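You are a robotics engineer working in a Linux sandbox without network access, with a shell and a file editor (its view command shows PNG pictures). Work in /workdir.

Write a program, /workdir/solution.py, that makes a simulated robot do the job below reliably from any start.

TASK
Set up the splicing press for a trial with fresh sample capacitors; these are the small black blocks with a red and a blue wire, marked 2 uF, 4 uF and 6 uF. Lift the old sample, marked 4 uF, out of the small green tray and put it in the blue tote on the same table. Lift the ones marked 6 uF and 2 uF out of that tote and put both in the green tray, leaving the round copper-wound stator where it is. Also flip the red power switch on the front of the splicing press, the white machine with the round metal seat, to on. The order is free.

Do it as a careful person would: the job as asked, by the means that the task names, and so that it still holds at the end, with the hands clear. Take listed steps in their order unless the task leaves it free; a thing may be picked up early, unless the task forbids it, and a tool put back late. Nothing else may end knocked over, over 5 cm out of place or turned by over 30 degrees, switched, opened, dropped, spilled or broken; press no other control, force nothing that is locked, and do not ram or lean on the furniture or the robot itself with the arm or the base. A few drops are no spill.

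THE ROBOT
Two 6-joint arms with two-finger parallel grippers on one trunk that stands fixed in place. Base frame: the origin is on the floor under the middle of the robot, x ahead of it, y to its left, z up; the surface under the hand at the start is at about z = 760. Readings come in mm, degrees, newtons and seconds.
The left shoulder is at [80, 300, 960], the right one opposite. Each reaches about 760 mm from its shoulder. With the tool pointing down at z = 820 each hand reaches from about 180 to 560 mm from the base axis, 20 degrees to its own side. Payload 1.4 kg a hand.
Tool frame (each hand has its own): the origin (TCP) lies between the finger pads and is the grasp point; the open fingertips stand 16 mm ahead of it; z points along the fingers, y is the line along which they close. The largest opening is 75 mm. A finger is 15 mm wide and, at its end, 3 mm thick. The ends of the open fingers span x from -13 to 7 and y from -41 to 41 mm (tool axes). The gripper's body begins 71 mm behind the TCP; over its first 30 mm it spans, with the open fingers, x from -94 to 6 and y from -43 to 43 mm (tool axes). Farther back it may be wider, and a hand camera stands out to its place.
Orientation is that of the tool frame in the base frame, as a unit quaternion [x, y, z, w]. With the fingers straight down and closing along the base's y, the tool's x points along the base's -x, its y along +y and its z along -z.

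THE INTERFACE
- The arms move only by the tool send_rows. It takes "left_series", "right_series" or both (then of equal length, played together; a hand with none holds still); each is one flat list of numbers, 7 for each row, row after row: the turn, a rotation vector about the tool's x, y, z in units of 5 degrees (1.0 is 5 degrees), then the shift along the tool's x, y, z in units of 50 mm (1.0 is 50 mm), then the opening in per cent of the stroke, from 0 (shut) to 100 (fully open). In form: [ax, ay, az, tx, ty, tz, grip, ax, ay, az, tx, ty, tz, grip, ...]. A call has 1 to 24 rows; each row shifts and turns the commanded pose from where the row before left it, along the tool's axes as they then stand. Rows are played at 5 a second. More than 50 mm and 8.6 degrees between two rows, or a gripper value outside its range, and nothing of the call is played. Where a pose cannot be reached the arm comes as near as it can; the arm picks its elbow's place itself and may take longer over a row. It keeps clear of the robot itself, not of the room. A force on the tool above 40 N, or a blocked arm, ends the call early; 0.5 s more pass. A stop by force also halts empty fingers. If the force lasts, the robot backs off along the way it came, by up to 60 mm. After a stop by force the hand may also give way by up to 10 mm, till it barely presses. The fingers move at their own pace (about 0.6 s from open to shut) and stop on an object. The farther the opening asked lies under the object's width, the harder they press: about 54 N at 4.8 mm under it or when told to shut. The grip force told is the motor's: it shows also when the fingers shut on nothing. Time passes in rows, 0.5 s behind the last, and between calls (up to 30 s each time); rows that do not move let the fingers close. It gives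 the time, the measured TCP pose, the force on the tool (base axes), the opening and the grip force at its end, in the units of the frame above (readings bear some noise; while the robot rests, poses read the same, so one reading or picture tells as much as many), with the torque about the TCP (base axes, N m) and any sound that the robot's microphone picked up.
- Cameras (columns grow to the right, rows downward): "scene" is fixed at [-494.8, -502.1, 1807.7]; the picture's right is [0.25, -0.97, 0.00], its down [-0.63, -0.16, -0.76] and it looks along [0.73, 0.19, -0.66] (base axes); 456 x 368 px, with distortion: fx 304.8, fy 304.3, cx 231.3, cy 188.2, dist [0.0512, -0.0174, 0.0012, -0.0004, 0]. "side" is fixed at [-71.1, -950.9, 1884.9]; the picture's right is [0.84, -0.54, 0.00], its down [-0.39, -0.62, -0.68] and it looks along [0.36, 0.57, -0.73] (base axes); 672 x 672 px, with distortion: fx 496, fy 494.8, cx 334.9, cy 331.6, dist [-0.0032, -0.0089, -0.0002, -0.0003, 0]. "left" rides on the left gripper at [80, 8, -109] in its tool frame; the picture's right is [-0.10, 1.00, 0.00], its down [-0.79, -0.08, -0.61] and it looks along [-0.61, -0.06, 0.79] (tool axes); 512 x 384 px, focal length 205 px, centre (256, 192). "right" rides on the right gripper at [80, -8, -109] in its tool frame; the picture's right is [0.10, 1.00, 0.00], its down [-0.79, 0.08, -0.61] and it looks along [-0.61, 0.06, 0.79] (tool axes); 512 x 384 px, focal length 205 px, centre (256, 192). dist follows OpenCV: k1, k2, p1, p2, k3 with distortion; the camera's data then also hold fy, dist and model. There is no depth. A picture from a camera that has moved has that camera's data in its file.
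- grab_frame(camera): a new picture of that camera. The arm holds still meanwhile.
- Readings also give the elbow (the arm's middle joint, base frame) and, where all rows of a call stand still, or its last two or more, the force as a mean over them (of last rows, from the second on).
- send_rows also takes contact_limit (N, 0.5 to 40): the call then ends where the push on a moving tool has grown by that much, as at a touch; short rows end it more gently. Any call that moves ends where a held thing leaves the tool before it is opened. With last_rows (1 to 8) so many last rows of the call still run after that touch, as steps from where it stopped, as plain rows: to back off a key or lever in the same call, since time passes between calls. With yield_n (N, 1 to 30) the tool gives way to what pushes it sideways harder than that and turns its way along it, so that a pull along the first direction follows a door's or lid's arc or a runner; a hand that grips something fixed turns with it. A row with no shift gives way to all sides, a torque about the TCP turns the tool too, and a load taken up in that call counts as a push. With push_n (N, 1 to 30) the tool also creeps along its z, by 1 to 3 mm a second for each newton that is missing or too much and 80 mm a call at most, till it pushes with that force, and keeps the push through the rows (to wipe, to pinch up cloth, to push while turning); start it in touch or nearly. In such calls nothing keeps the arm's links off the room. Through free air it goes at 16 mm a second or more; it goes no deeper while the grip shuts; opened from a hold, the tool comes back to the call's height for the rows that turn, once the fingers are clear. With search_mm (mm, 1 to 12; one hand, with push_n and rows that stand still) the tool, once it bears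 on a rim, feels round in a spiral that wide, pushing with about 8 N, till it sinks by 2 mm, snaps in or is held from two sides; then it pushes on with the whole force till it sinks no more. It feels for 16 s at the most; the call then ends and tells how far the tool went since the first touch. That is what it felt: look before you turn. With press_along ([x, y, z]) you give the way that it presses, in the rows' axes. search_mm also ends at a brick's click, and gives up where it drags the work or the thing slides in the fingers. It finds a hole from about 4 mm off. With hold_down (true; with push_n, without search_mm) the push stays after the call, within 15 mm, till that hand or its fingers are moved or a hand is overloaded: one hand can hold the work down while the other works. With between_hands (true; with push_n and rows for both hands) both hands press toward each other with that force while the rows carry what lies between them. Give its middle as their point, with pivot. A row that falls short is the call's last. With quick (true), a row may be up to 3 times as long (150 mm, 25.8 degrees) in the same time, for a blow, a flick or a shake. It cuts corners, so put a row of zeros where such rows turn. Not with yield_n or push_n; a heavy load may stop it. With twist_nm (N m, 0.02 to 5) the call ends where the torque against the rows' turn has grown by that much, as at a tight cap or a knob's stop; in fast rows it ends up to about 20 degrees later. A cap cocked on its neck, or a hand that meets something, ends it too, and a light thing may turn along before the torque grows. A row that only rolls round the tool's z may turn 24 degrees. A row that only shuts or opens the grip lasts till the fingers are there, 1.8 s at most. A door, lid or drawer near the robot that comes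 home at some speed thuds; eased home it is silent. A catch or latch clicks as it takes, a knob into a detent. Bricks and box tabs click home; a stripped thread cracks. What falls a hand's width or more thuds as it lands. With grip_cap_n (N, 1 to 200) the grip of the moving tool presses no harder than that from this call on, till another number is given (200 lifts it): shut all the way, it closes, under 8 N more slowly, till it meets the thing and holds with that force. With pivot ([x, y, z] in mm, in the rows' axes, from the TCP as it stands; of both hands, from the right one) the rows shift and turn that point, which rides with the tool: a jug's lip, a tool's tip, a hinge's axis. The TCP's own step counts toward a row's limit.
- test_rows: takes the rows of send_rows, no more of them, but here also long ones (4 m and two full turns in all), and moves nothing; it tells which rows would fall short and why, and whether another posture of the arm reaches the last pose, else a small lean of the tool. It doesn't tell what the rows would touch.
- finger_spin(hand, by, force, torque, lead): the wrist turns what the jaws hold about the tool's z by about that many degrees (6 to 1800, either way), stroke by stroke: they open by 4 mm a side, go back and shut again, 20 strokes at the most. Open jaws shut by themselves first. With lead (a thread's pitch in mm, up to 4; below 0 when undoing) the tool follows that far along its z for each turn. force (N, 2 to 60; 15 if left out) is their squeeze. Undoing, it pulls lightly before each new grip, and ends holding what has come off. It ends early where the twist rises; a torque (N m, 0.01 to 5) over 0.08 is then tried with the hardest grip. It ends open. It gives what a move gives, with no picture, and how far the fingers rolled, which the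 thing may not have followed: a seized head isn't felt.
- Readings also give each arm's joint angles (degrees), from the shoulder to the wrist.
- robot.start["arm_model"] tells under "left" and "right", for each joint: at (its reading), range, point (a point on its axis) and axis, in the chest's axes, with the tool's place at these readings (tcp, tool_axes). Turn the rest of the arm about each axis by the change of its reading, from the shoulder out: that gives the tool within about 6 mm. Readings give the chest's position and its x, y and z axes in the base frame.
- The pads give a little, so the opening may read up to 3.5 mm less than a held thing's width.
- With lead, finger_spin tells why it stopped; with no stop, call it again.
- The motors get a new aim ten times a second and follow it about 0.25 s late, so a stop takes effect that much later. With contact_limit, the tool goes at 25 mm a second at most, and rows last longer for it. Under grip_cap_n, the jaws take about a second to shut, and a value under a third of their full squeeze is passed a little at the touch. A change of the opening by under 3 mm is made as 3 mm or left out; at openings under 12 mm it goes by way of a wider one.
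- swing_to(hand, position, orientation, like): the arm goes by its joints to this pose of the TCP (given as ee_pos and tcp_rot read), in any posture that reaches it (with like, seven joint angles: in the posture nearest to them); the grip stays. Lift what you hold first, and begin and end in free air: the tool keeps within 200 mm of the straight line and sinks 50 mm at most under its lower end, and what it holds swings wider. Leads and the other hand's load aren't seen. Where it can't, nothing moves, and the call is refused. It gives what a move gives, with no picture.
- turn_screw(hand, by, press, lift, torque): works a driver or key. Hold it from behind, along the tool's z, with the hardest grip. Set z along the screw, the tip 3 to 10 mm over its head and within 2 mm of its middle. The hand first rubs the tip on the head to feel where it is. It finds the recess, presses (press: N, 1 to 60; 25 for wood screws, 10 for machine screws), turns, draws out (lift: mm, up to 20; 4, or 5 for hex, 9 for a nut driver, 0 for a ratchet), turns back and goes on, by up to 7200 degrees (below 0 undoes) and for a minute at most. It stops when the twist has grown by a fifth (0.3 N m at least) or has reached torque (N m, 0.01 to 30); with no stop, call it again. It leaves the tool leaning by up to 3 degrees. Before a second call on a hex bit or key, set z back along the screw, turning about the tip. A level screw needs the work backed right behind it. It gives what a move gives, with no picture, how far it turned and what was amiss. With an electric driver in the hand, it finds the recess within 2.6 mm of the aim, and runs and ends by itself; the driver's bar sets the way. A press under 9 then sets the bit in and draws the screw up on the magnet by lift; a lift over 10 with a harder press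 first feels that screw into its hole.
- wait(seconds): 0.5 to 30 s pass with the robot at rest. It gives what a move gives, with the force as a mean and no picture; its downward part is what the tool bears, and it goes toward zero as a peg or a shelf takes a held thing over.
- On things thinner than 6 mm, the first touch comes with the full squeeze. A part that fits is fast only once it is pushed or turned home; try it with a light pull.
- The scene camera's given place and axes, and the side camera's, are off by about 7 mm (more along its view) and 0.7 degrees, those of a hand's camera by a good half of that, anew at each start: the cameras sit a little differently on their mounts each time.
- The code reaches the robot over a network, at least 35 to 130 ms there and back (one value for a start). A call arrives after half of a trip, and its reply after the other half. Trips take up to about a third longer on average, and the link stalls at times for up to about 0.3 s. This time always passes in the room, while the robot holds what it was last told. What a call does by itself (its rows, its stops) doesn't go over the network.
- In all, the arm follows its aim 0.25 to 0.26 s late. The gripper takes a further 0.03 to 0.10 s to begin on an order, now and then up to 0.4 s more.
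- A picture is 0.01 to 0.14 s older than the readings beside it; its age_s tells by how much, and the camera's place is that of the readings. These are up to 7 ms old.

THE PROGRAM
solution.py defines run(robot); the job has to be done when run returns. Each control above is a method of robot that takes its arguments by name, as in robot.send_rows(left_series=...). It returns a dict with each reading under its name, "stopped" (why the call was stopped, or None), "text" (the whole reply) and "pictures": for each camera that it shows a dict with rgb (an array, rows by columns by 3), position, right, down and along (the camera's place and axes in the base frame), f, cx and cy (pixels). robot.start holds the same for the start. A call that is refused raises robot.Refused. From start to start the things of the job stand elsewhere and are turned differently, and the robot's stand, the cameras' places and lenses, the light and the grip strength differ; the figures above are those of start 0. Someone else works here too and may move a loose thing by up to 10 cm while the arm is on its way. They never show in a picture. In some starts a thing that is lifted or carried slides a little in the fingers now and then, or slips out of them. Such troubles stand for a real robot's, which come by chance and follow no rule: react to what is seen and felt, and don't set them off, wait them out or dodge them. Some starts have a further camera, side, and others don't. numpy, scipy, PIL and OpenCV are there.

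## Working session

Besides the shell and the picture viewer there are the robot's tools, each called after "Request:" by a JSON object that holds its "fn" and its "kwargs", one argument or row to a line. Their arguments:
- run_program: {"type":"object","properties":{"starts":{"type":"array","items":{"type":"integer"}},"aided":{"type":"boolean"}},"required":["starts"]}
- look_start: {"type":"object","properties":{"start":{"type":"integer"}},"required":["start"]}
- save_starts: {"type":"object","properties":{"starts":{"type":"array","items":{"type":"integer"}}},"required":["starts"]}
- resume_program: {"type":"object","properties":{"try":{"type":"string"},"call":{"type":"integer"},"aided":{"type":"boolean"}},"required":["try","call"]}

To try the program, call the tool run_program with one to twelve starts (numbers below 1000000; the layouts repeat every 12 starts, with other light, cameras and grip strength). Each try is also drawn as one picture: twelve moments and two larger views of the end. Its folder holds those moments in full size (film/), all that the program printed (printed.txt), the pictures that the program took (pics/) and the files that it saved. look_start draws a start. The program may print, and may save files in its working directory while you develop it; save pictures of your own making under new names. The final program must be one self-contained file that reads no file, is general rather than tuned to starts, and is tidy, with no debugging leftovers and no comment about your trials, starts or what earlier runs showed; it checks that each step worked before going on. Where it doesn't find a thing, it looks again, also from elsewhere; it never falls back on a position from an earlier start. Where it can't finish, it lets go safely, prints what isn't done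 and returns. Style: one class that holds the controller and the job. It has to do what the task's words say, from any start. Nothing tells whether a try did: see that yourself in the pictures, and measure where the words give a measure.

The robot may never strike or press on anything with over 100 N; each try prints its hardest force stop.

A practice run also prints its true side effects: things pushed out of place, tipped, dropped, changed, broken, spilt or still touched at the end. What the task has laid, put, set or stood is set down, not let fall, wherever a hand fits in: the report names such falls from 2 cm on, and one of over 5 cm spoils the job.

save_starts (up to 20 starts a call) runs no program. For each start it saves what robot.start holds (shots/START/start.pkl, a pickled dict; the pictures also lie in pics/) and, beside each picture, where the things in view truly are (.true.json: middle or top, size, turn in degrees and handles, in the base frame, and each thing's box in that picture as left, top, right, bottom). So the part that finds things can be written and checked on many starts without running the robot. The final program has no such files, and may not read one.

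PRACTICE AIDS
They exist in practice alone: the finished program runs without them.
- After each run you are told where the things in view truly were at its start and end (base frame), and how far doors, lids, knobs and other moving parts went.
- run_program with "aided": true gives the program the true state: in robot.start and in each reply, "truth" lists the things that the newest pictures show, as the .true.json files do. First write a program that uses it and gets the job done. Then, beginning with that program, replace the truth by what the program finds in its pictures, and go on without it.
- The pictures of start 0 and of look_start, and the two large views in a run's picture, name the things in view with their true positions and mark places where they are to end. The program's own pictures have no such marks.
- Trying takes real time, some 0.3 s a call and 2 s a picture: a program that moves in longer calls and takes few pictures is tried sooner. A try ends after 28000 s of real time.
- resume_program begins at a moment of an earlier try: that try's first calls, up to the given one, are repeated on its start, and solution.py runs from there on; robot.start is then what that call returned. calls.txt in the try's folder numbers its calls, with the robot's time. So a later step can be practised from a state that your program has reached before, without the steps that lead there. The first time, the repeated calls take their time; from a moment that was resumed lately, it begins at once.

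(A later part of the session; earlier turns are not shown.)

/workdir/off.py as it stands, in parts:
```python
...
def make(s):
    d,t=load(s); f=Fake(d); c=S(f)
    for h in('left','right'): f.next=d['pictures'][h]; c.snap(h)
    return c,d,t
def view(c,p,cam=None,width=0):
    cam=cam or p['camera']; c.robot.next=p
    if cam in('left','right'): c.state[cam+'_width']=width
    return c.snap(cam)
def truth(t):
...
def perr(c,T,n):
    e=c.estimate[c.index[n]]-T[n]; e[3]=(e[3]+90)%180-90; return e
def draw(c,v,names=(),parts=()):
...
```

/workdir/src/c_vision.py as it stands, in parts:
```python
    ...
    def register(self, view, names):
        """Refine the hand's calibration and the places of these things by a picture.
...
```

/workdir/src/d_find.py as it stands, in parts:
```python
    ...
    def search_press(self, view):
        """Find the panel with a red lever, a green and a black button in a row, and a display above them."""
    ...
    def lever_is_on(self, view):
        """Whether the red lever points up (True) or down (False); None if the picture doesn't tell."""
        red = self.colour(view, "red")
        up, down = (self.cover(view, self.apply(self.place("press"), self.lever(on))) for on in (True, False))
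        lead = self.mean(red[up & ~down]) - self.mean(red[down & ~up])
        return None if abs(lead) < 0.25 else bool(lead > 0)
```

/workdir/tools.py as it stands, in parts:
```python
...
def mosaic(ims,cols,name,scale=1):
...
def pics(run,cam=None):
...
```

```bash
cd /workdir; cat src/d_find.py; cat off.py ed.py t2.py
```

```text
    # ---------------------------------------------------------------- finding things

    def search_crate(self, name, views):
        """Search the table within the arm's reach for the footprint that shows most of a crate's colour."""
        length, width, height, _ = self.CRATES[name]
        cell = 8.0
        axis = np.arange(-840, 840.1, cell)
        foot = self.links[self.CARRIER]["foot"]
        x, y = np.meshgrid(foot[0] + axis, foot[1] + axis)
        layers = []
        for z in (self.TABLE + 5, self.TABLE + height - 5):
            points = np.stack([x, y, np.full_like(x, z)], -1)
            looks = np.array([self.seen(view, name, points) for view in views])
            for look, view in zip(looks, views):
                look[self.hidden(view, points.reshape(-1, 3), set(self.CRATES) - {name}).reshape(x.shape)] = np.nan
            weights = np.array([1.0 if "hand" in view else 0.5 for view in views])[:, None, None] * np.isfinite(looks)
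            layers.append(np.nansum((looks - 0.5) * weights, 0) / (weights.sum(0) + 0.3))
        evidence = np.minimum(*layers).astype(np.float32)
        half = int(np.hypot(length, width) / 2 / cell) + 3
        u, v = np.meshgrid(*[cell * np.arange(-half, half + 1)] * 2)
        best = (-1.0, None)
        for yaw in np.arange(0.0, 180.0, 4.0):
            cos, sin = np.cos(np.radians(yaw)), np.sin(np.radians(yaw))
            outside = np.maximum(np.abs(u * cos + v * sin) - length / 2, np.abs(v * cos - u * sin) - width / 2)
            footprint = np.clip(0.5 - outside / cell, 0, 1)
            score = cv2.filter2D(evidence, -1, footprint / footprint.sum(), borderType=cv2.BORDER_CONSTANT)
            spot = np.argmax(score)
            if score.flat[spot] > best[0]:
                best = (score.flat[spot], (x.flat[spot], y.flat[spot], self.TABLE, yaw))
        if best[0] < 0.05:
            self.found.discard(name)
            raise self.Trouble(f"the {name} is not in sight")
        self.restart(name, best[1])
        self.found.add(name)

    def look(self):
        """Take a picture with the carrying hand and bring the crates and the stator up to date."""
        view = self.snap(self.CARRIER)
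        missed = self.register(view, self.CRATES)
        if missed:
            raise self.Trouble(f"the {missed[0]} is not where it was")
        self.find_stator(view)
        return view

    def stator_points(self, middle):
        return self.cylinder(middle, self.STATOR, 2)

    def find_stator(self, view):
        """Find the round thing in the tote that is rich in copper; keep its last place if it doesn't show."""
        length, width = np.array(self.CRATES["tote"][:2]) - 16
        counts = (int(length / 3), int(width / 3), 1)
        points = self.apply(self.place("tote"), self.box((0, 0, self.STATOR[2] - 4), (length, width, 0), counts))
        copper = np.nan_to_num(self.seen(view, "copper", points)) * ~self.hidden(view, points, ["tote"])
        density = cv2.GaussianBlur(copper.reshape(counts[:2]), (0, 0), 9, borderType=cv2.BORDER_CONSTANT)
        if density.max() < 0.08:
            return
        middle = np.r_[points[np.argmax(density), :2], self.FLOOR + self.STATOR[2] / 2]
        change, _, tally = self.fit(self.against_ground(view, middle, 65),
                                    [("stator", self.stator_points(middle), "grey", ["tote"])],
                                    lambda shift: (view["pose"], {"stator": self.frame((*shift, 0))}), 100 * np.eye(2))
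        if tally["stator"][0] >= 20 or self.stator is None or np.linalg.norm(middle - self.stator) > 35:
            self.stator = middle + (*change, 0)

    def crate_at(self, point, margin=0.0):
        for name in self.found.intersection(self.CRATES):
            local = self.apply(np.linalg.inv(self.place(name)), point)
            if np.all(np.abs(local[..., :2]) < np.array(self.CRATES[name][:2]) / 2 - margin):
                return name
        return None

    def ground(self, point):
        return self.FLOOR if self.crate_at(point) else self.TABLE

    def block_match(self, view, pose):
        """How much greyer the picture is inside a block's outline than around it, and how much of it shows."""
        _, pixels, normals = self.outline(view, self.apply(pose, self.box((0, 0, 0), self.BLOCK)), self.CRATES)
        if len(pixels) < 16:
            return 0.0, 0.0
        grey, middle = self.colour(view, "grey"), pixels.mean(0)
        inside = self.sample(grey, np.vstack([pixels - 2 * normals, (pixels + middle) / 2]))
        return self.mean(inside) - self.mean(self.sample(grey, pixels + 2.5 * normals), 1.0), len(pixels) / 48

    def fit_block(self, view, pose, spread):
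        """Move a block's pose, within this spread of turn and shift, until its outline fits the picture."""
        shapes = [("block", self.box((0, 0, 0), self.BLOCK), "grey", self.CRATES)]
        change, _, tally = self.fit(view, shapes, lambda twist: (view["pose"], {"block": self.twisted(pose, twist)}),
                                    np.diag(np.square(spread)))
        pose = self.twisted(pose, change)
        match, shown = self.block_match(view, pose)
        return {"pose": pose, "match": match, "shown": shown, "agree": tally["block"][0] / max(tally["block"][1], 1)}

    def block_at(self, view, pixel):
        """The best fitting block round a pixel, in any of the ways in which it can rest."""
        eye, ray = view["pose"][:3, 3], self.ray(view, pixel)
        fits = []
        for rest in self.RESTS:
            lying = self.turn("xy", rest)
            half = np.abs(lying[2]) @ self.BLOCK / 2
            height = self.ground(eye + ray * (self.FLOOR + half - eye[2]) / ray[2]) + half
            poses = [self.frame(eye + ray * (height - eye[2]) / ray[2], self.turn("z", yaw) @ lying)
                     for yaw in range(0, 180, 15)]
            matches = [self.block_match(view, pose)[0] for pose in poses]
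            if max(matches) < 0.2:
                break
            for pose in (poses[np.argmax(matches)], poses[np.argmax(matches) - 6]):
                fits.append(self.fit_block(view, pose, (0.3, 0.3, 10, 5, 5, 1.0)))
                fits[-1]["score"] = fits[-1]["match"] + 0.5 * fits[-1]["agree"] - 0.05 * any(rest)
                self.read_mark(view, fits[-1])
                fits[-1]["score"] += 0.2 * fits[-1]["marked"]
            if any(fit["marked"] and fit["agree"] > 0.7 for fit in fits):
                break
        return max(fits, key=lambda fit: fit["score"], default=None)

    def mark_image(self, digit, blur):
        """The mark as it shows on a block, at two pixels a mm."""
        image = np.zeros((36, 72), np.uint8)
        for stroke in self.STROKES[digit] + self.STROKES["uF"]:
            points = (np.array(stroke) * (1, -1) + (18, 18)) * 2 - 0.5
            cv2.polylines(image, [np.round(16 * points).astype(np.int32)], False, 255, 3, cv2.LINE_AA, 4)
        return cv2.GaussianBlur(image.astype(np.float32), (0, 0), sigmaX=blur[0], sigmaY=blur[1])

    def read_mark(self, view, part):
        """Look for the mark on a block; turn its pose so that it reads upright, and give its number if plain."""
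        part.update(marked=False, number=None)
        if part["pose"][2, 2] < 0.7:
            return
        x, y = np.meshgrid(np.arange(-21.75, 22, 0.5), np.arange(22.75, -5, -0.5))
        face = np.stack([x, y, np.full_like(x, self.BLOCK[2] / 2)], -1)
        white = np.where(view["blind"], np.nan, np.min(view["rgb"], axis=-1)).astype(np.float32)
        best = 0.6
        for pose in [part["pose"] @ self.frame(rotation=self.turn("z", yaw)) for yaw in (0, 180)]:
            pixels = self.project(view, self.apply(pose, face))[0]
            patch = self.sample(white, pixels)
            if np.isnan(patch[10:46, 8:80]).mean() > 0.1:
                continue
            whole = np.isfinite(patch[10:46, 8:36]).all()
            patch = np.nan_to_num(patch, nan=float(np.nanmedian(patch)))
            blur = [0.8 / np.linalg.norm(pixels[0, 0] - other) for other in (pixels[0, 1], pixels[1, 0])]
            marks = {digit: self.mark_image(digit, blur) for digit in (2, 4, 6)}
            scores = np.max([cv2.matchTemplate(patch, mark, cv2.TM_CCOEFF_NORMED) for mark in marks.values()], axis=0)
            if scores.max() > best:
                best = scores.max()
                row, column = np.unravel_index(np.argmax(scores), scores.shape)
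                figure = patch[max(row - 1, 0):row + 37, max(column - 1, 0):column + 27]
                ranks = sorted((cv2.matchTemplate(figure, mark[:, :26], cv2.TM_CCOEFF_NORMED).max(), digit)
                               for digit, mark in marks.items())
                plain = whole and max(blur) < 2.6 and ranks[2][0] > 0.75 and 1 - ranks[1][0] > 1.5 * (1 - ranks[2][0])
                part.update(pose=pose, marked=True, number=ranks[2][1] if plain else None, ranks=ranks, blur=blur, best=best)

    def wire_match(self, view, pose):
        """How plainly a red line runs out of the block where this pose has its wires."""
        points = self.apply(pose, self.box((0, 46, 2), (34, 32, 0), (35, 9, 1)))
        if abs(pose[2, 0]) > 0.7:
            points = self.apply(pose, self.box((0, 46, 0), (34, 32, 0), (35, 9, 1))[:, ::-1])
        redness = self.seen(view, "wire", points)
        block = self.cover(view, self.apply(pose, self.box((0, 0, 0), self.BLOCK)), 1).astype(np.float32)
        redness[self.hidden(view, points, self.CRATES) | (self.sample(block, self.project(view, points)[0]) > 0)] = np.nan
        rows = [row for row in redness.reshape(35, 9).T if np.isfinite(row).mean() > 0.7]
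        return float(np.median([np.nanmax(row) - np.nanmedian(row) for row in rows])) if len(rows) > 2 else 0.0

    def find_parts(self, view):
        """All capacitors that a hand's picture shows."""
        if self.stator is not None:
            view = dict(view, maps={}, blind=view["blind"] | self.cover(view, self.stator_points(self.stator), 2))
        eye = view["pose"][:3, 3]
        black = cv2.morphologyEx((self.colour(view, "black") > 0.5).astype(np.uint8), cv2.MORPH_CLOSE, np.ones((5, 5)))
        depth = cv2.GaussianBlur(cv2.distanceTransform(np.pad(black, 1), cv2.DIST_L2, 5)[1:-1, 1:-1], (0, 0), 2.0)
        peaks = np.argwhere((depth == cv2.dilate(depth, np.ones((13, 13)))) & (depth > 3))
        parts = []
        for row, column in sorted(peaks, key=lambda peak: -depth[tuple(peak)]):
            ray = self.ray(view, (column, row))
            distance = (eye[2] - self.FLOOR - 13) / max(-ray[2], 1e-3)
            point = eye + distance * ray
            if (not 8 < depth[row, column] * distance * (ray @ view["pose"][:3, 2]) / view["f"] < 36
                    or np.linalg.norm((point - self.links[self.CARRIER]["foot"])[:2]) > 780
                    or any(np.linalg.norm(point - part["pose"][:3, 3]) < 24 for part in parts)):
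                continue
            part = self.block_at(self.against_ground(view, point, 42), (column, row))
            if part is None or part["match"] < 0.45 or part["agree"] < 0.45:
                continue
            part["wired"] = part["marked"]
            if not part["marked"]:
                ways = [part["pose"], self.twisted(part["pose"], np.array([0, 0, 180.0, 0, 0, 0]))]
                wires = [self.wire_match(view, pose) for pose in ways]
                part.update(pose=ways[np.argmax(wires)], wired=max(wires) > 0.12, wires=wires)
            if part["wired"] or self.crate_at(point):
                part["quality"] = part["score"] + part["shown"] + 0.3 * part["wired"] - distance / 1000
                parts.append(part)
        return parts

    def search_press(self, view):
        """Find the panel with a red lever, a green and a black button in a row, and a display above them."""
        rays = {}
        for look in ("red", "green"):
            _, _, stats, middles = cv2.connectedComponentsWithStats((self.colour(view, look) > 0.5).astype(np.uint8))
            rays[look] = [self.ray(view, middle) for middle, stat in zip(middles[1:], stats[1:]) if 10 < stat[4] < 3000]
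        lever, button = self.lever(False).mean(0), np.array(self.BUTTONS["green"][0])
        dark = [self.box(self.DISPLAY[0], (76, 0, 12), (9, 1, 3)), self.box(self.BUTTONS["black"][0], (8, 0, 8))]
        light = self.box(self.DISPLAY[0], (128, 0, 66), (9, 1, 2))
        best = (0.45, None)
        for red, green in itertools.product(rays["red"], rays["green"]):
            if not 0.85 < red @ green < 0.998:
                continue
            for yaw in np.degrees(np.arctan2(red[1], red[0])) - 90 + np.arange(-60, 61, 7.5):
                rotation = self.turn("z", yaw)
                pair, span = np.column_stack([-red, green]), rotation @ (button - lever)
                ranges = np.linalg.lstsq(pair, span, rcond=None)[0]
                if not 120 < ranges[1] < 900 or np.linalg.norm(pair @ ranges - span) > 22:
                    continue
                pose = self.frame(view["pose"][:3, 3] + ranges[1] * green - rotation @ button, rotation)
                display, black, panel = (self.mean(self.seen(view, "dark", self.apply(pose, points)), 0.3)
                                         for points in (*dark, light))
                if 0.7 * display + 0.3 * black - panel > best[0]:
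                    best = (0.7 * display + 0.3 * black - panel, (*pose[:3, 3], yaw))
        if best[1] is not None:
            self.restart("press", best[1])
            if not self.register(view, ["press"]):
                self.found.add("press")

    def lever_is_on(self, view):
        """Whether the red lever points up (True) or down (False); None if the picture doesn't tell."""
        red = self.colour(view, "red")
        up, down = (self.cover(view, self.apply(self.place("press"), self.lever(on))) for on in (True, False))
        lead = self.mean(red[up & ~down]) - self.mean(red[down & ~up])
        return None if abs(lead) < 0.25 else bool(lead > 0)

from tools import *
import time
from scipy.spatial.transform import Rotation as Rot
np.set_printoptions(suppress=True,linewidth=170,precision=1)
ns={}; exec(''.join(open(f).read() for f in sorted(glob.glob('src/[a-y]_*.py'))),ns); S=ns['SplicerSetup']
class Fake:
    class Refused(Exception): pass
    def __init__(s,d): s.start=d
    def grab_frame(s,camera): return {'pictures':{camera:s.next}}
def make(s):
    d,t=load(s); f=Fake(d); c=S(f)
    for h in('left','right'): f.next=d['pictures'][h]; c.snap(h)
    return c,d,t
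def view(c,p,cam=None,width=0):
    cam=cam or p['camera']; c.robot.next=p
    if cam in('left','right'): c.state[cam+'_width']=width
    return c.snap(cam)
def truth(t):
    o={}
    for n,k in(('tote','blue tote'),('tray','green pass tray')):
        x=[x for x in t if x['name']==k and 'top' in x][0]; o[n]=np.array(x['top'][:2]+[760,x['yaw']])
    sw=thing(t,'splicing press power switch')
    if sw: o['press']=np.array(sw[0]['pivot']+[-135])
    o['caps']=[S.frame(x['centre'],S.turn('z',x['yaw']))@S.frame((0,-26,0)) for x in thing(t,'box capacitor')]
    o['stator']=np.array(thing(t,'unspliced stator')[0]['centre'])
    return o
def perr(c,T,n):
    e=c.estimate[c.index[n]]-T[n]; e[3]=(e[3]+90)%180-90; return e
def draw(c,v,names=(),parts=()):
    im=v['rgb'].copy()
    b=v['blind'].astype(np.uint8); im[(b-cv2.erode(b,np.ones((3,3))))>0]=(255,0,255)
    L=[(c.apply(c.place(n),so),cr) for n in names for _,so,_,cr in c.shapes(n)]
    if 'press' in names: L.append((c.apply(c.place('press'),c.lever(False)),()))
    for p in parts: L+=[(c.apply(p['pose'],c.box((0,0,0),c.BLOCK)),()),(c.apply(p['pose'],c.box(*c.WIRES)),())]
    for so,cr in L:
        for u,w in c.outline(v,so,cr)[1]: im[int(round(w)),int(round(u))]=(255,255,0)
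    return im
import glob
def rep(old,new):
    hits=[f for f in glob.glob('src/*.py') if old in open(f).read()]
    assert len(hits)==1 and open(hits[0]).read().count(old)==1,(hits,old[:80])
    s=open(hits[0]).read(); open(hits[0],'w').write(s.replace(old,new))
def meth(name,new):
    import re
    for f in glob.glob('src/[a-y]_*.py'):
        s=open(f).read()
        m=re.search(r'(    @staticmethod\n)?    def '+name+r'\(.*?(?=\n    def |\n    @|\n    # ---|\n\ndef |\Z)',s,re.S)
        if m:
            open(f,'w').write(s[:m.start()]+new.strip('\n')+'\n'+('\n' if m.end()==len(s) else '')+s[m.end():] if new.strip() else s[:m.start()]+s[m.end()+1:]); return
    raise KeyError(name)
from off import *
import collections
acc=collections.defaultdict(list); marks=collections.defaultdict(list); stat=collections.Counter()
for s in (0,1,8,11):
    c,d,t=make(s); T=truth(t); P=pics(f'003_start{s}','right')[1:]
    vs=[view(c,P[i]) for i in (4,5,6)]; c.calibrate_mount(vs)
    for n in('tote','tray'):
        c.restart(n,T[n]); c.found.add(n); i=c.index[n]; c.covariance[i,i]=[.3,.3,.1,.1]
    for i in (5,4,6,0,1,2,3,7,8,9,10,11,12,13,14,15,16,17,18,19):
        v=view(c,P[i]); m=c.register(v,c.CRATES); c.find_stator(v); ps=c.find_parts(v)
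        if m: print(s,i,m,v['tally'])
        for n in c.CRATES:
            _,so,look,cr=c.shapes(n)[0]; pts,px,nr=c.outline(v,c.apply(c.place(n),so),cr)
            off=c.edges(v,look,px,nr,3)*c.project(v,pts)[1]/205
            acc[n,'base']+=list(off[pts[:,2]<762]); acc[n,'rim']+=list(off[pts[:,2]>800 if n=='tray' else pts[:,2]>860])
        got=set()
        for p in ps:
            k=np.argmin([c.gap(p['pose'],q)[0] for q in T['caps']]); e=c.gap(p['pose'],T['caps'][k]); got.add(k)
            stat['found']+=1; stat['marked']+=p['marked']; stat['read']+=p['number'] is not None; stat['wrong']+=p['number'] not in(None,(4,6,2)[k])
            if e[0]>8 or e[1]>10: print(s,i,k,np.array(e),{a:np.round(p[a],2).tolist() for a in('match','agree','shown','marked','wired')})
            else:
                acc['cap','pos'].append(e[0]); acc['cap','ang'].append(e[1]); g=c.against_ground(v,p['pose'][:3,3],42)
                pts,px,nr=c.outline(v,c.apply(p['pose'],c.box((0,0,0),c.BLOCK)),c.CRATES); acc['cap','off']+=list(c.edges(g,'grey',px,nr,3))
            if p['marked'] and max(p['blur'])<2.2:
                x,y=np.meshgrid(np.arange(-19,19,.1),np.arange(24,-8,-.1)); marks[k].append(c.sample(v['rgb'].min(-1).astype(np.float32),c.project(v,c.apply(p['pose'],np.stack([x,y,0*x+13],-1)))[0]))
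        for k,q in enumerate(T['caps']):
            if k not in got and len(c.outline(v,c.apply(q,c.box((0,0,0),c.BLOCK)),c.CRATES)[0])>36: print('miss',s,i,k)
        if c.stator is not None: acc['stator','e'].append(np.linalg.norm((c.stator-T['stator'])[:2]))
for k,v in acc.items(): print(k,np.round(np.nanpercentile(v,[25,50,75,100]),2).tolist())
print(stat)
ims=[]
for k in range(3):
    if not marks[k]: continue
    m=np.nanmean(marks[k],0); m=np.nan_to_num((m-m.min())/np.ptp(m)*255).astype(np.uint8); m=np.dstack([m]*3)
    for st in c.STROKES[(4,6,2)[k]]+c.STROKES['uF']: cv2.polylines(m,[((np.array(st)*(1,-1)+(19,24))*10).astype(np.int32)],False,(255,0,0))
    ims.append(m)
for h in('left','right'):
    m=np.mean([load(s)[0]['pictures'][h]['rgb'] for s in os.listdir('shots')],0)
    c,d,t=make(0); v=view(c,d['pictures'][h],h,75); m=cv2.resize(np.clip((m[140:220,190:330]-40)*2.5,0,255).astype(np.uint8),None,fx=4,fy=4)
    for sd in(-1,1):
        for u in c.project(v,c.apply(v['tool'],np.array([[6,37.5*sd,16],[6,39*sd,15],[6,47*sd,-20],[6,37.5*sd,-20]])))[0]: cv2.circle(m,tuple(((u+.5-(190,140))*4).astype(int)),2,(255,0,0),-1)
    ims.append(m)
mosaic([np.hstack(ims)],1,'v/a.png',.8)
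```

```bash
cd /workdir; sed -i "s/np.round(p\[a\],2).tolist()/round(float(p[a]),2)/" t2.py; time python t2.py; cat tools.py
```

```text
0 8 1 [12.7 90. ] {'match': 0.76, 'agree': 0.87, 'shown': 0.62, 'marked': 0.0, 'wired': 0.0}
0 10 2 [  5.7 105.6] {'match': 0.54, 'agree': 0.48, 'shown': 0.54, 'marked': 0.0, 'wired': 1.0}
0 19 1 [ 6.2 85.7] {'match': 0.61, 'agree': 0.56, 'shown': 0.75, 'marked': 0.0, 'wired': 0.0}
1 5 0 [ 5.  16.7] {'match': 0.82, 'agree': 0.77, 'shown': 1.0, 'marked': 1.0, 'wired': 1.0}
1 1 0 [  7.1 170.6] {'match': 0.87, 'agree': 0.93, 'shown': 0.62, 'marked': 1.0, 'wired': 1.0}
1 8 1 [  7.4 175.3] {'match': 0.81, 'agree': 0.91, 'shown': 0.48, 'marked': 0.0, 'wired': 0.0}
1 18 0 [ 5.5 17.4] {'match': 0.79, 'agree': 0.71, 'shown': 1.0, 'marked': 1.0, 'wired': 1.0}
1 19 2 [10.1 90. ] {'match': 0.62, 'agree': 0.71, 'shown': 0.35, 'marked': 0.0, 'wired': 1.0}
8 17 1 [  1.4 179.4] {'match': 0.8, 'agree': 1.0, 'shown': 0.58, 'marked': 0.0, 'wired': 0.0}
11 1 0 [ 4.9 14.7] {'match': 0.85, 'agree': 0.83, 'shown': 1.0, 'marked': 1.0, 'wired': 1.0}
11 13 0 [17.7 65.2] {'match': 0.84, 'agree': 0.94, 'shown': 0.38, 'marked': 0.0, 'wired': 1.0}
11 17 0 [ 2.9 10.2] {'match': 0.82, 'agree': 0.81, 'shown': 1.0, 'marked': 1.0, 'wired': 1.0}
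('tote', 'base') [-0.12, 0.17, 0.71, 4.83]
('tote', 'rim') [-0.2, 0.05, 0.4, 4.87]
('tray', 'base') [-2.62, -0.06, 1.23, 7.52]
('tray', 'rim') [-1.24, -0.15, 0.33, 6.66]
('cap', 'pos') [1.08, 2.07, 3.16, 7.79]
('cap', 'ang') [0.82, 2.17, 4.86, 9.85]
('cap', 'off') [-1.29, -0.69, -0.25, 3.36]
('stator', 'e') [2.52, 4.62, 5.8, 9.97]
Counter({'found': 160, 'marked': 148, 'read': 41, 'wrong': 0})
import numpy as np, cv2, pickle, json, os
from PIL import Image
def load(s):
    d=pickle.load(open(f'shots/{s}/start.pkl','rb'))
    t=json.load(open(f'shots/{s}/pics/000_scene.true.json'))['things']
    return d,t
def proj(p,P):
    P=np.atleast_2d(P).astype(float)
    R=np.array([p['right'],p['down'],p['along']])
    c=(P-p['position'])@R.T
    x=c[:,0]/c[:,2];y=c[:,1]/c[:,2]
    if 'dist' in p:
        k1,k2,p1,p2,k3=p['dist'];r2=x*x+y*y;k=1+k1*r2+k2*r2**2+k3*r2**3
        x,y=x*k+2*p1*x*y+p2*(r2+2*x*x),y*k+p1*(r2+2*y*y)+2*p2*x*y
    return np.c_[p['cx']+p['f']*x,p['cy']+p.get('fy',p['f'])*y]
def mosaic(ims,cols,name,scale=1):
    ims=[np.asarray(i) for i in ims]
    ims=[np.dstack([i]*3) if i.ndim==2 else i for i in ims]
    H=max(i.shape[0] for i in ims);W=max(i.shape[1] for i in ims)
    rows=(len(ims)+cols-1)//cols
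    M=np.zeros((H*rows,W*cols,3),np.uint8)
    for k,i in enumerate(ims): M[(k//cols)*H:(k//cols)*H+i.shape[0],(k%cols)*W:(k%cols)*W+i.shape[1]]=i[...,:3]
    if scale!=1: M=cv2.resize(M,None,fx=scale,fy=scale,interpolation=cv2.INTER_AREA if scale<1 else cv2.INTER_CUBIC)
    Image.fromarray(M).save(name)
def thing(t,n): return [x for x in t if x['name']==n and 'centre' in x]
def ortho(p,o,a,b,ra,rb,res=1):
    A,B=np.meshgrid(np.arange(ra[0],ra[1],res),np.arange(rb[0],rb[1],res))
    P=np.array(o)+A[...,None]*np.array(a)+B[...,None]*np.array(b)
    uv=proj(p,P.reshape(-1,3)).reshape(*A.shape,2).astype(np.float32)-0.5
    return cv2.remap(p['rgb'],uv[...,0],uv[...,1],cv2.INTER_CUBIC)
def grid(im,ra,rb,res,step=50):
    im=im.copy()
    for a in range(int(np.ceil(ra[0]/step)*step),ra[1],step):
        x=int((a-ra[0])/res); im[::4,x]=(255,0,255); cv2.putText(im,str(a),(x+1,10),0,0.33,(255,255,0))
    for b in range(int(np.ceil(rb[0]/step)*step),rb[1],step):
        y=int((b-rb[0])/res); im[y,::4]=(255,0,255); cv2.putText(im,str(b),(1,y-1),0,0.33,(255,255,0))
    return im
U=np.array([1,1,0])/2**.5; V=np.array([1,-1,0])/2**.5; Z=np.array([0,0,1.])
import glob
def pics(run,cam=None):
    out=[]
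    for f in sorted(glob.glob(f'runs/{run}/pics/*.png')):
        c=f[:-4].split('_')[-1]
        if cam and c!=cam: continue
        p=json.load(open(f[:-4]+'.json')); p={k:(np.array(v) if isinstance(v,list) else v) for k,v in p.items()}
        p['rgb']=np.array(Image.open(f).convert('RGB')); p['name']=os.path.basename(f)[:-4]; p['camera']=c
        out.append(p)
    return out
def boxpts(c,size,yaw):
    a=np.radians(yaw);R=np.array([[np.cos(a),-np.sin(a),0],[np.sin(a),np.cos(a),0],[0,0,1]])
    return np.array([[x,y,z] for z in(-1,1) for x,y in((-1,-1),(1,-1),(1,1),(-1,1))])*np.array(size)/2@R.T+c
def drawbox(im,p,P,col=(255,255,0)):
    for i,j in [(0,1),(1,2),(2,3),(3,0),(4,5),(5,6),(6,7),(7,4),(0,4),(1,5),(2,6),(3,7)]:
        Q=P[i]+np.linspace(0,1,60)[:,None]*(P[j]-P[i])
        Q=Q[(Q-p['position'])@p['along']>20]
        if len(Q)==0: continue
        for u,v in proj(p,Q):
            if 0<=u<im.shape[1] and 0<=v<im.shape[0]: im[int(v),int(u)]=col/workdir/t2.py:34: RuntimeWarning: Mean of empty slice
  m=np.nanmean(marks[k],0); m=np.nan_to_num((m-m.min())/np.ptp(m)*255).astype(np.uint8); m=np.dstack([m]*3)

real	0m21.798s
user	0m21.695s
sys	0m0.225s
```

View /workdir/v/a.png

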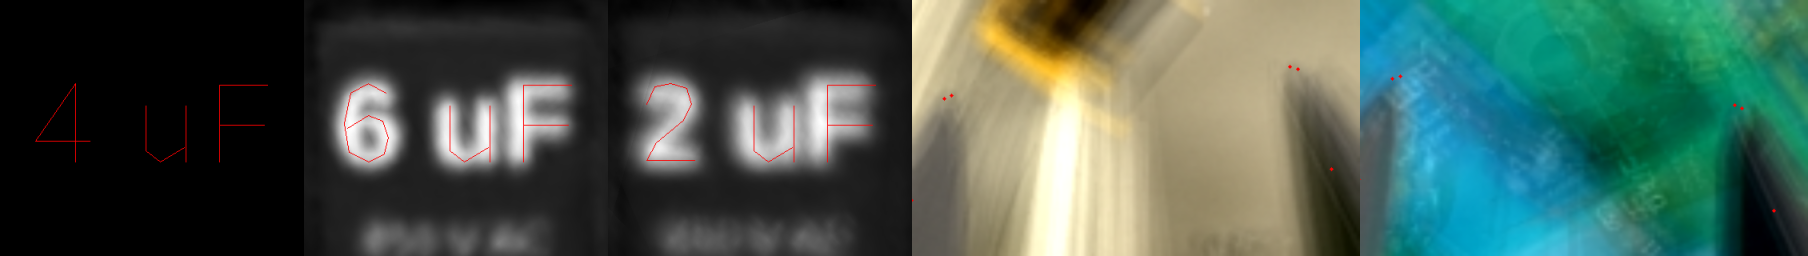

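View /workdir/start0/pics/000_side.png

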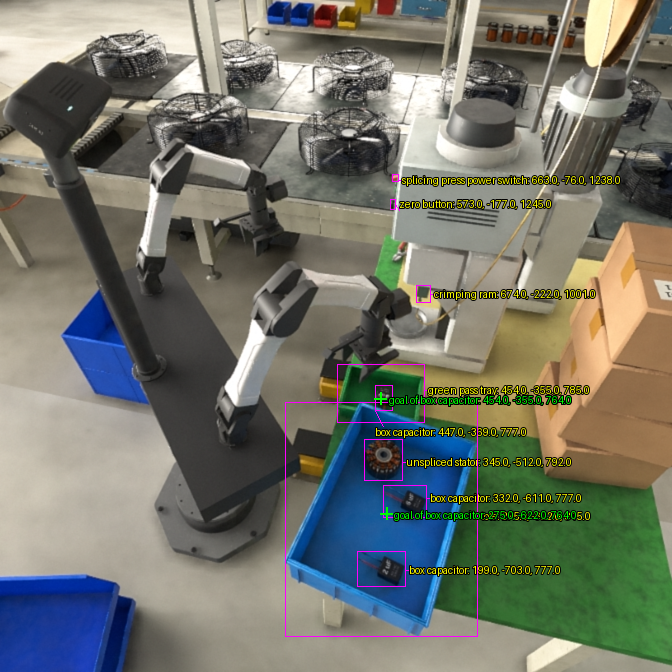

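```bash
cd /workdir; cat solution.py | head -120; cat runs/004_start0/printed.txt | tail -70 | cut -c1-220
```

```text
import numpy as np
from scipy.spatial.transform import Rotation as Rot

class Arm:
    def __init__(self, robot):
        self.robot = robot
        self.state = dict(robot.start)
        self.links = {h: self.read_links(h) for h in ("left", "right")}
        self.aim = {h: self.pose(h) for h in self.links}
        self.grip = {h: 100.0 for h in self.links}

    def read_links(self, hand):
        m = self.robot.start["arm_model"][hand]
        pt = np.array(m["point"]) + self.robot.start["chest position"]
        tcp = np.array(m["tcp"]) + self.robot.start["chest position"]
        tool = np.array(m["tool_axes"])
        fore = pt[4] - pt[3]
        wrist = (pt[5] - pt[4]) @ np.cross(m["axis"][4], m["axis"][5])
        return dict(base=pt[0][:2], out=np.linalg.norm((pt[1] - pt[0])[:2]), z=pt[1][2],
                    upper=np.linalg.norm(pt[3] - pt[1]), fore=np.linalg.norm(fore),
                    bend=m["at"][1] + m["at"][3] - np.degrees(np.arccos(fore[2] / np.linalg.norm(fore))),
                    wrist=abs(wrist),
                    tcp=np.array([(tcp - pt[6]) @ tool[0], 0.0, (tcp - pt[5]) @ tool[2]]),
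                    range=np.array(m["range"])[[0, 1, 3, 4, 5, 6]], sign=m["axis"][0][2])

    def pose(self, hand):
        return np.array(self.state[hand + "_ee_pos"], float), Rot.from_quat(self.state[hand + "_tcp_rot"]).as_matrix()

    def ik(self, hand, p, R):
        k = self.links[hand]
        w = p - R @ k["tcp"]
        d = w[:2] - k["base"]
        az = np.arctan2(d[1], d[0])
        out = np.array([np.cos(az), np.sin(az), 0.0])
        M = np.array([out, [-out[1], out[0], 0.0], [0, 0, 1.0]]) @ R
        pitch = np.arctan2(M[0, 2], M[2, 2]) % (2 * np.pi)
        lean = -np.arcsin(np.clip(M[1, 2], -1, 1))
        roll = np.arctan2(M[1, 0], M[1, 1])
        r = np.hypot(*d) - k["wrist"] * np.sin(pitch) - k["out"]
        z = w[2] - k["wrist"] * np.cos(pitch) - k["z"]
        c = (r * r + z * z - k["upper"] ** 2 - k["fore"] ** 2) / (2 * k["upper"] * k["fore"])
        bend = np.arccos(np.clip(c, -1, 1))
        sh = np.arctan2(r, z) - np.arctan2(k["fore"] * np.sin(bend), k["upper"] + k["fore"] * np.cos(bend))
        q = np.degrees([k["sign"] * az, sh, bend, pitch - sh - bend, k["sign"] * lean, k["sign"] * roll])
        q += [0, 0, k["bend"], -k["bend"], 90, 0]
        margin = min((q - k["range"][:, 0]).min(), (k["range"][:, 1] - q).min(), np.degrees(bend) - 15)
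        return q, margin, np.degrees([az, pitch, lean, roll])

    def path(self, hand, a, b, step, turn=6.0):
        k = self.links[hand]
        ends = []
        for p, R in (a, b):
            w = p - R @ k["tcp"]
            ends.append(np.r_[self.ik(hand, p, R)[2], np.hypot(*(w[:2] - k["base"])), p[2]])
        def at(s):
            v = ends[0] + s * (ends[1] - ends[0])
            R = Rot.from_euler("z", v[0], degrees=True).as_matrix() @ Rot.from_euler("YXZ", v[1:4], degrees=True).as_matrix()
            az = np.radians(v[0])
            p = np.r_[k["base"] + v[4] * np.array([np.cos(az), np.sin(az)]), 0] + R @ k["tcp"]
            p[2] = v[5]
            return p, R
        probe = [at(s) for s in np.linspace(0, 1, 9)]
        n = max(max(np.linalg.norm(u[0] - v[0]) / step, np.degrees(Rot.from_matrix(u[1].T @ v[1]).magnitude()) / turn) for u, v in zip(probe, probe[1:]))
        n = max(1, int(np.ceil(8 * n)))
        return [at((i + 1) / n) for i in range(n)]

    def line(self, a, b, step, turn=6.0):
        rv = Rot.from_matrix(a[1].T @ b[1]).as_rotvec()
        n = max(1, int(np.ceil(max(np.linalg.norm(b[0] - a[0]) / step, np.degrees(np.linalg.norm(rv)) / turn))))
        return [(a[0] + (b[0] - a[0]) * (i + 1) / n, a[1] @ Rot.from_rotvec(rv * (i + 1) / n).as_matrix()) for i in range(n)]

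    def play(self, hand, poses, **kw):
        for i in range(0, len(poses), 24):
            rows = []
            p0, R0 = self.aim[hand]
            for p, R in poses[i:i + 24]:
                rows += list(Rot.from_matrix(R0.T @ R).as_rotvec(degrees=True) / 5) + list(R0.T @ (p - p0) / 50) + [self.grip[hand]]
                p0, R0 = p, R
            r = self.robot.send_rows(**{hand + "_series": [float(v) for v in rows]}, **kw)
            self.state.update(r)
            self.aim[hand] = (p0, R0)
            if r["stopped"]:
                print("stopped", r["stopped"])
                self.aim[hand] = self.pose(hand)
                return False
        return True

    def polar(self, hand, az, r, z, pitch=180, lean=0, roll=0):
        k = self.links[hand]
        R = Rot.from_euler("z", az, degrees=True).as_matrix() @ Rot.from_euler("YXZ", [pitch, lean, roll], degrees=True).as_matrix()
        a = np.radians(az)
        p = np.r_[k["base"] + r * np.array([np.cos(a), np.sin(a)]), 0] + R @ k["tcp"]
        p[2] = z
        return p, R

import pickle
def run(robot):
    a=Arm(robot); log=[]; out=open('out.txt','w')
    T=robot.start['truth']
    def say(h,tag):
        print(tag,'aim',a.aim[h][0].round(1),'lag',(a.pose(h)[0]-a.aim[h][0]).round(1),a.state[h+'_force'],a.state[h+'_width'],a.state[h+'_grasp_force'],[l for l in a.state['text'].split('\n') if 'sound' in l or 'hear' in l],file=out,flush=True)
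    def shot(h,tag):
        r=robot.grab_frame(camera=h)
        print('   shot',tag,[(x['centre'],x.get('yaw',x.get('now')),x.get('tilt')) for x in r['truth'] if x['name'] in('box capacitor','splicing press power switch')],file=out,flush=True)
    def go(h,t):
        print('margin',a.ik(h,*t)[1],file=out)
        a.play(h,a.path(h,a.aim[h],t,30)+[t]); say(h,'go')
    def by(h,d,**kw):
        p,R=a.aim[h]; a.play(h,a.line(a.aim[h],(p+d,R),10),**kw); say(h,'by')
    h='right'; by(h,[0,0,70])
    go(h,a.polar(h,30,300,950))
    a.grip['left']=0
    go('left',a.polar('left',-60,200,1060,105)); shot('left','hand')
    go(h,a.polar(h,30,300,950,180,0,-90)); shot('left','hand')
    go(h,a.polar(h,-20,300,950))
    h='left'
    pv=np.array([x for x in T if 'switch' in x['name']][0]['pivot'])
    V=np.array([1,-1,0])/2**.5;U=np.array([1,1,0])/2**.5;Z=np.array([0,0,1.])
    R=np.array([U,np.cross(V,U),V]).T
    go(h,a.polar(h,-30,300,1295,105)); shot(h,'far')
stopped stopped in row 4 (right hand): the force on the tool changed by as much as was asked; the commanded pose now lies on the row's line, as far along as the tool got
```

```bash
cd /workdir; cat > t3.py <<'E'
from off import *
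c,d,t=make(0); T=truth(t); P=pics('004_start0','left')[1:]
print(T['press'],[x for x in t if 'switch' in x['name'] or 'button' in x['name']])
for i,p in enumerate(P): print(i,p['name'],p['position'],p['along'].round(2).tolist())
ims=[]
for i in (0,1,2,3,4,5):
    v=view(c,P[i])
    if 'press' not in c.found: c.search_press(v)
    else: print(c.register(v,['press']))
    print(i,c.found,v.get('tally'),perr(c,T,'press'),c.lever_is_on(v))
    ims.append(draw(c,v,['press']))
mosaic(ims,3,'v/a.png')
E
python t3.py
```

```text
[ 674.  -87. 1245. -135.] [{'name': 'splicing press power switch', 'centre': [663.0, -76.0, 1238.0], 'handles': [[658.0, -71.0, 1234.0]], 'moves': 'turns', 'axis': [0.71, 0.71, 0.0], 'pivot': [674.0, -87.0, 1245.0], 'now': -0.0, 'shut_open': [0.0, 50.0], 'box': [201, 99, 208, 104]}, {'name': 'zero button', 'centre': [573.0, -177.0, 1245.0], 'handles': [[570.0, -174.0, 1245.0]], 'moves': 'slides', 'axis': [0.71, -0.71, 0.0], 'now': -0.0, 'shut_open': [0.0, 4.0], 'box': [220, 109, 224, 115]}]
0 005_left [ 178.9  111.5 1011.8] [0.41, -0.83, 0.38]
1 007_left [ 178.8  111.6 1011.6] [0.41, -0.83, 0.38]
2 012_left [ 342.9  145.9 1247.6] [0.76, -0.51, 0.39]
3 015_left [ 468.9   78.4 1258.1] [0.13, -0.99, -0.05]
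4 017_left [ 565.2  103.9 1256.8] [0.13, -0.99, -0.05]
5 019_left [ 592.8  104.8 1225.5] [0.13, -0.99, -0.05]
6 021_left [ 627.8   76.1 1223.4] [0.13, -0.99, -0.05]
7 024_left [ 627.6   75.5 1229.7] [0.13, -0.99, -0.05]
8 026_left [ 627.9   75.5 1236.9] [0.13, -0.99, -0.05]
9 028_left [ 627.2   75.7 1245.3] [0.13, -0.99, -0.05]
10 030_left [ 627.7   75.7 1250.7] [0.13, -0.99, -0.05]
11 032_left [ 628.    75.2 1257. ] [0.13, -0.99, -0.05]
12 034_left [ 628.7   75.2 1264.6] [0.13, -0.99, -0.05]
13 037_left [ 626.3   76.8 1269.7] [0.13, -0.99, -0.05]
14 040_left [ 573.3  103.9 1240.8] [0.13, -0.99, -0.07]
15 043_left [ 347.2  143.4 1238.7] [0.76, -0.52, 0.38]
0 {'press'} {'press': array([104., 182.])} [-47.4   8.3   8.2   7.6] False
[]
1 {'press'} {'press': array([ 95., 182.])} [-52.3  11.   22.4   8.1] False
['press']
2 {'press'} {'press': array([  9., 191.])} [-52.3  11.   22.4   8.1] None
['press']
3 {'press'} {'press': array([ 23., 192.])} [-52.3  11.   22.4   8.1] None
['press']
4 {'press'} {'press': array([ 22., 130.])} [-52.3  11.   22.4   8.1] None
['press']
5 {'press'} {'press': array([ 31., 160.])} [-52.3  11.   22.4   8.1] None
```

View /workdir/v/a.png

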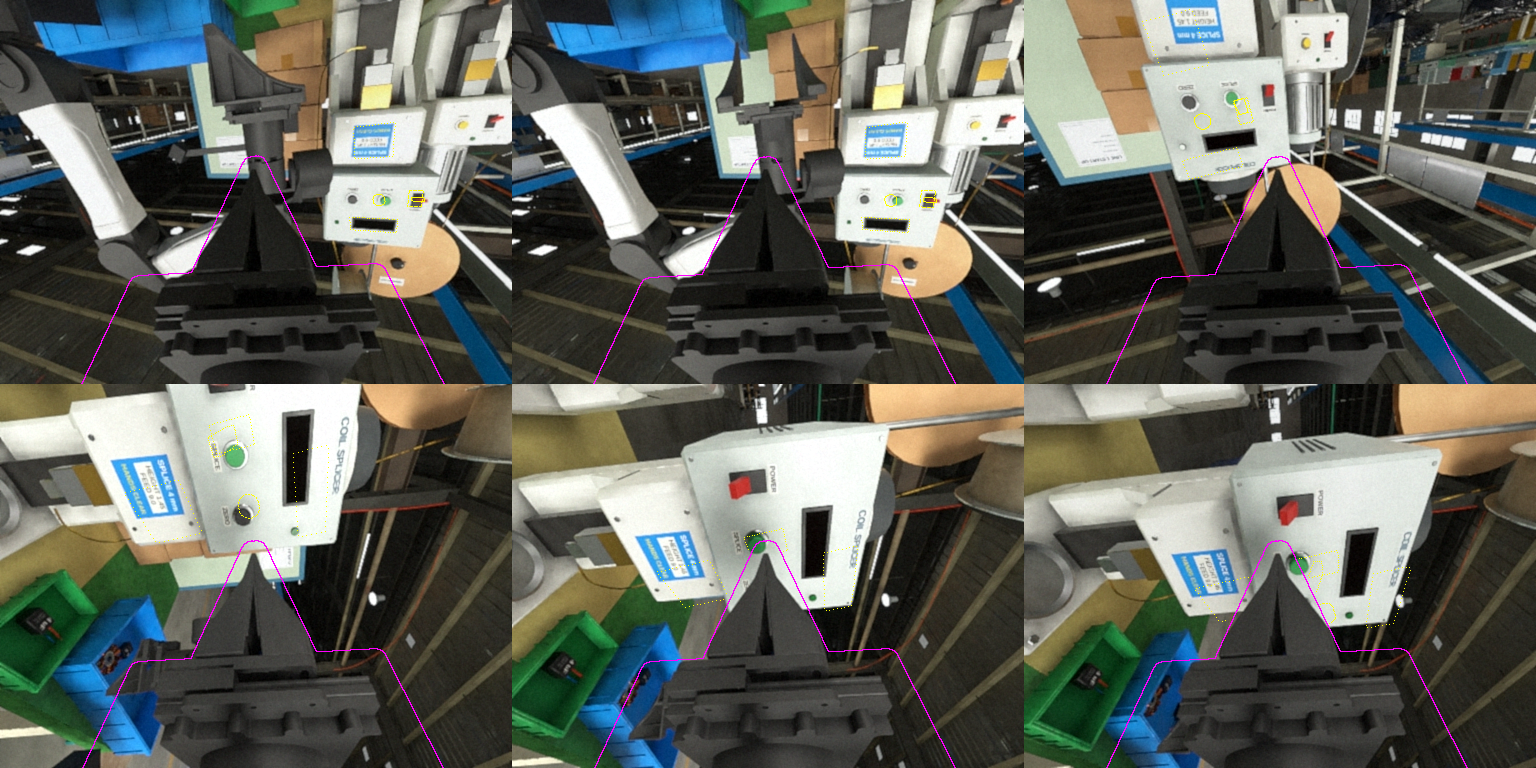

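```bash
cd /workdir; cat > t3.py <<'E'
from off import *
P=pics('004_start0','left')[1:]
def crop(i,x0,y0,w,h,s=3):
    im=cv2.resize(P[i]['rgb'][y0:y0+h,x0:x0+w],None,fx=s,fy=s,interpolation=cv2.INTER_CUBIC)
    return im
mosaic([crop(2,100,0,200,200,4),crop(3,100,0,250,200,4),crop(4,110,30,270,200,4)[:, :1080],crop(6,170,40,200,200,4)],2,'v/a.png')
E
python t3.py
```

```text
(no output)
```

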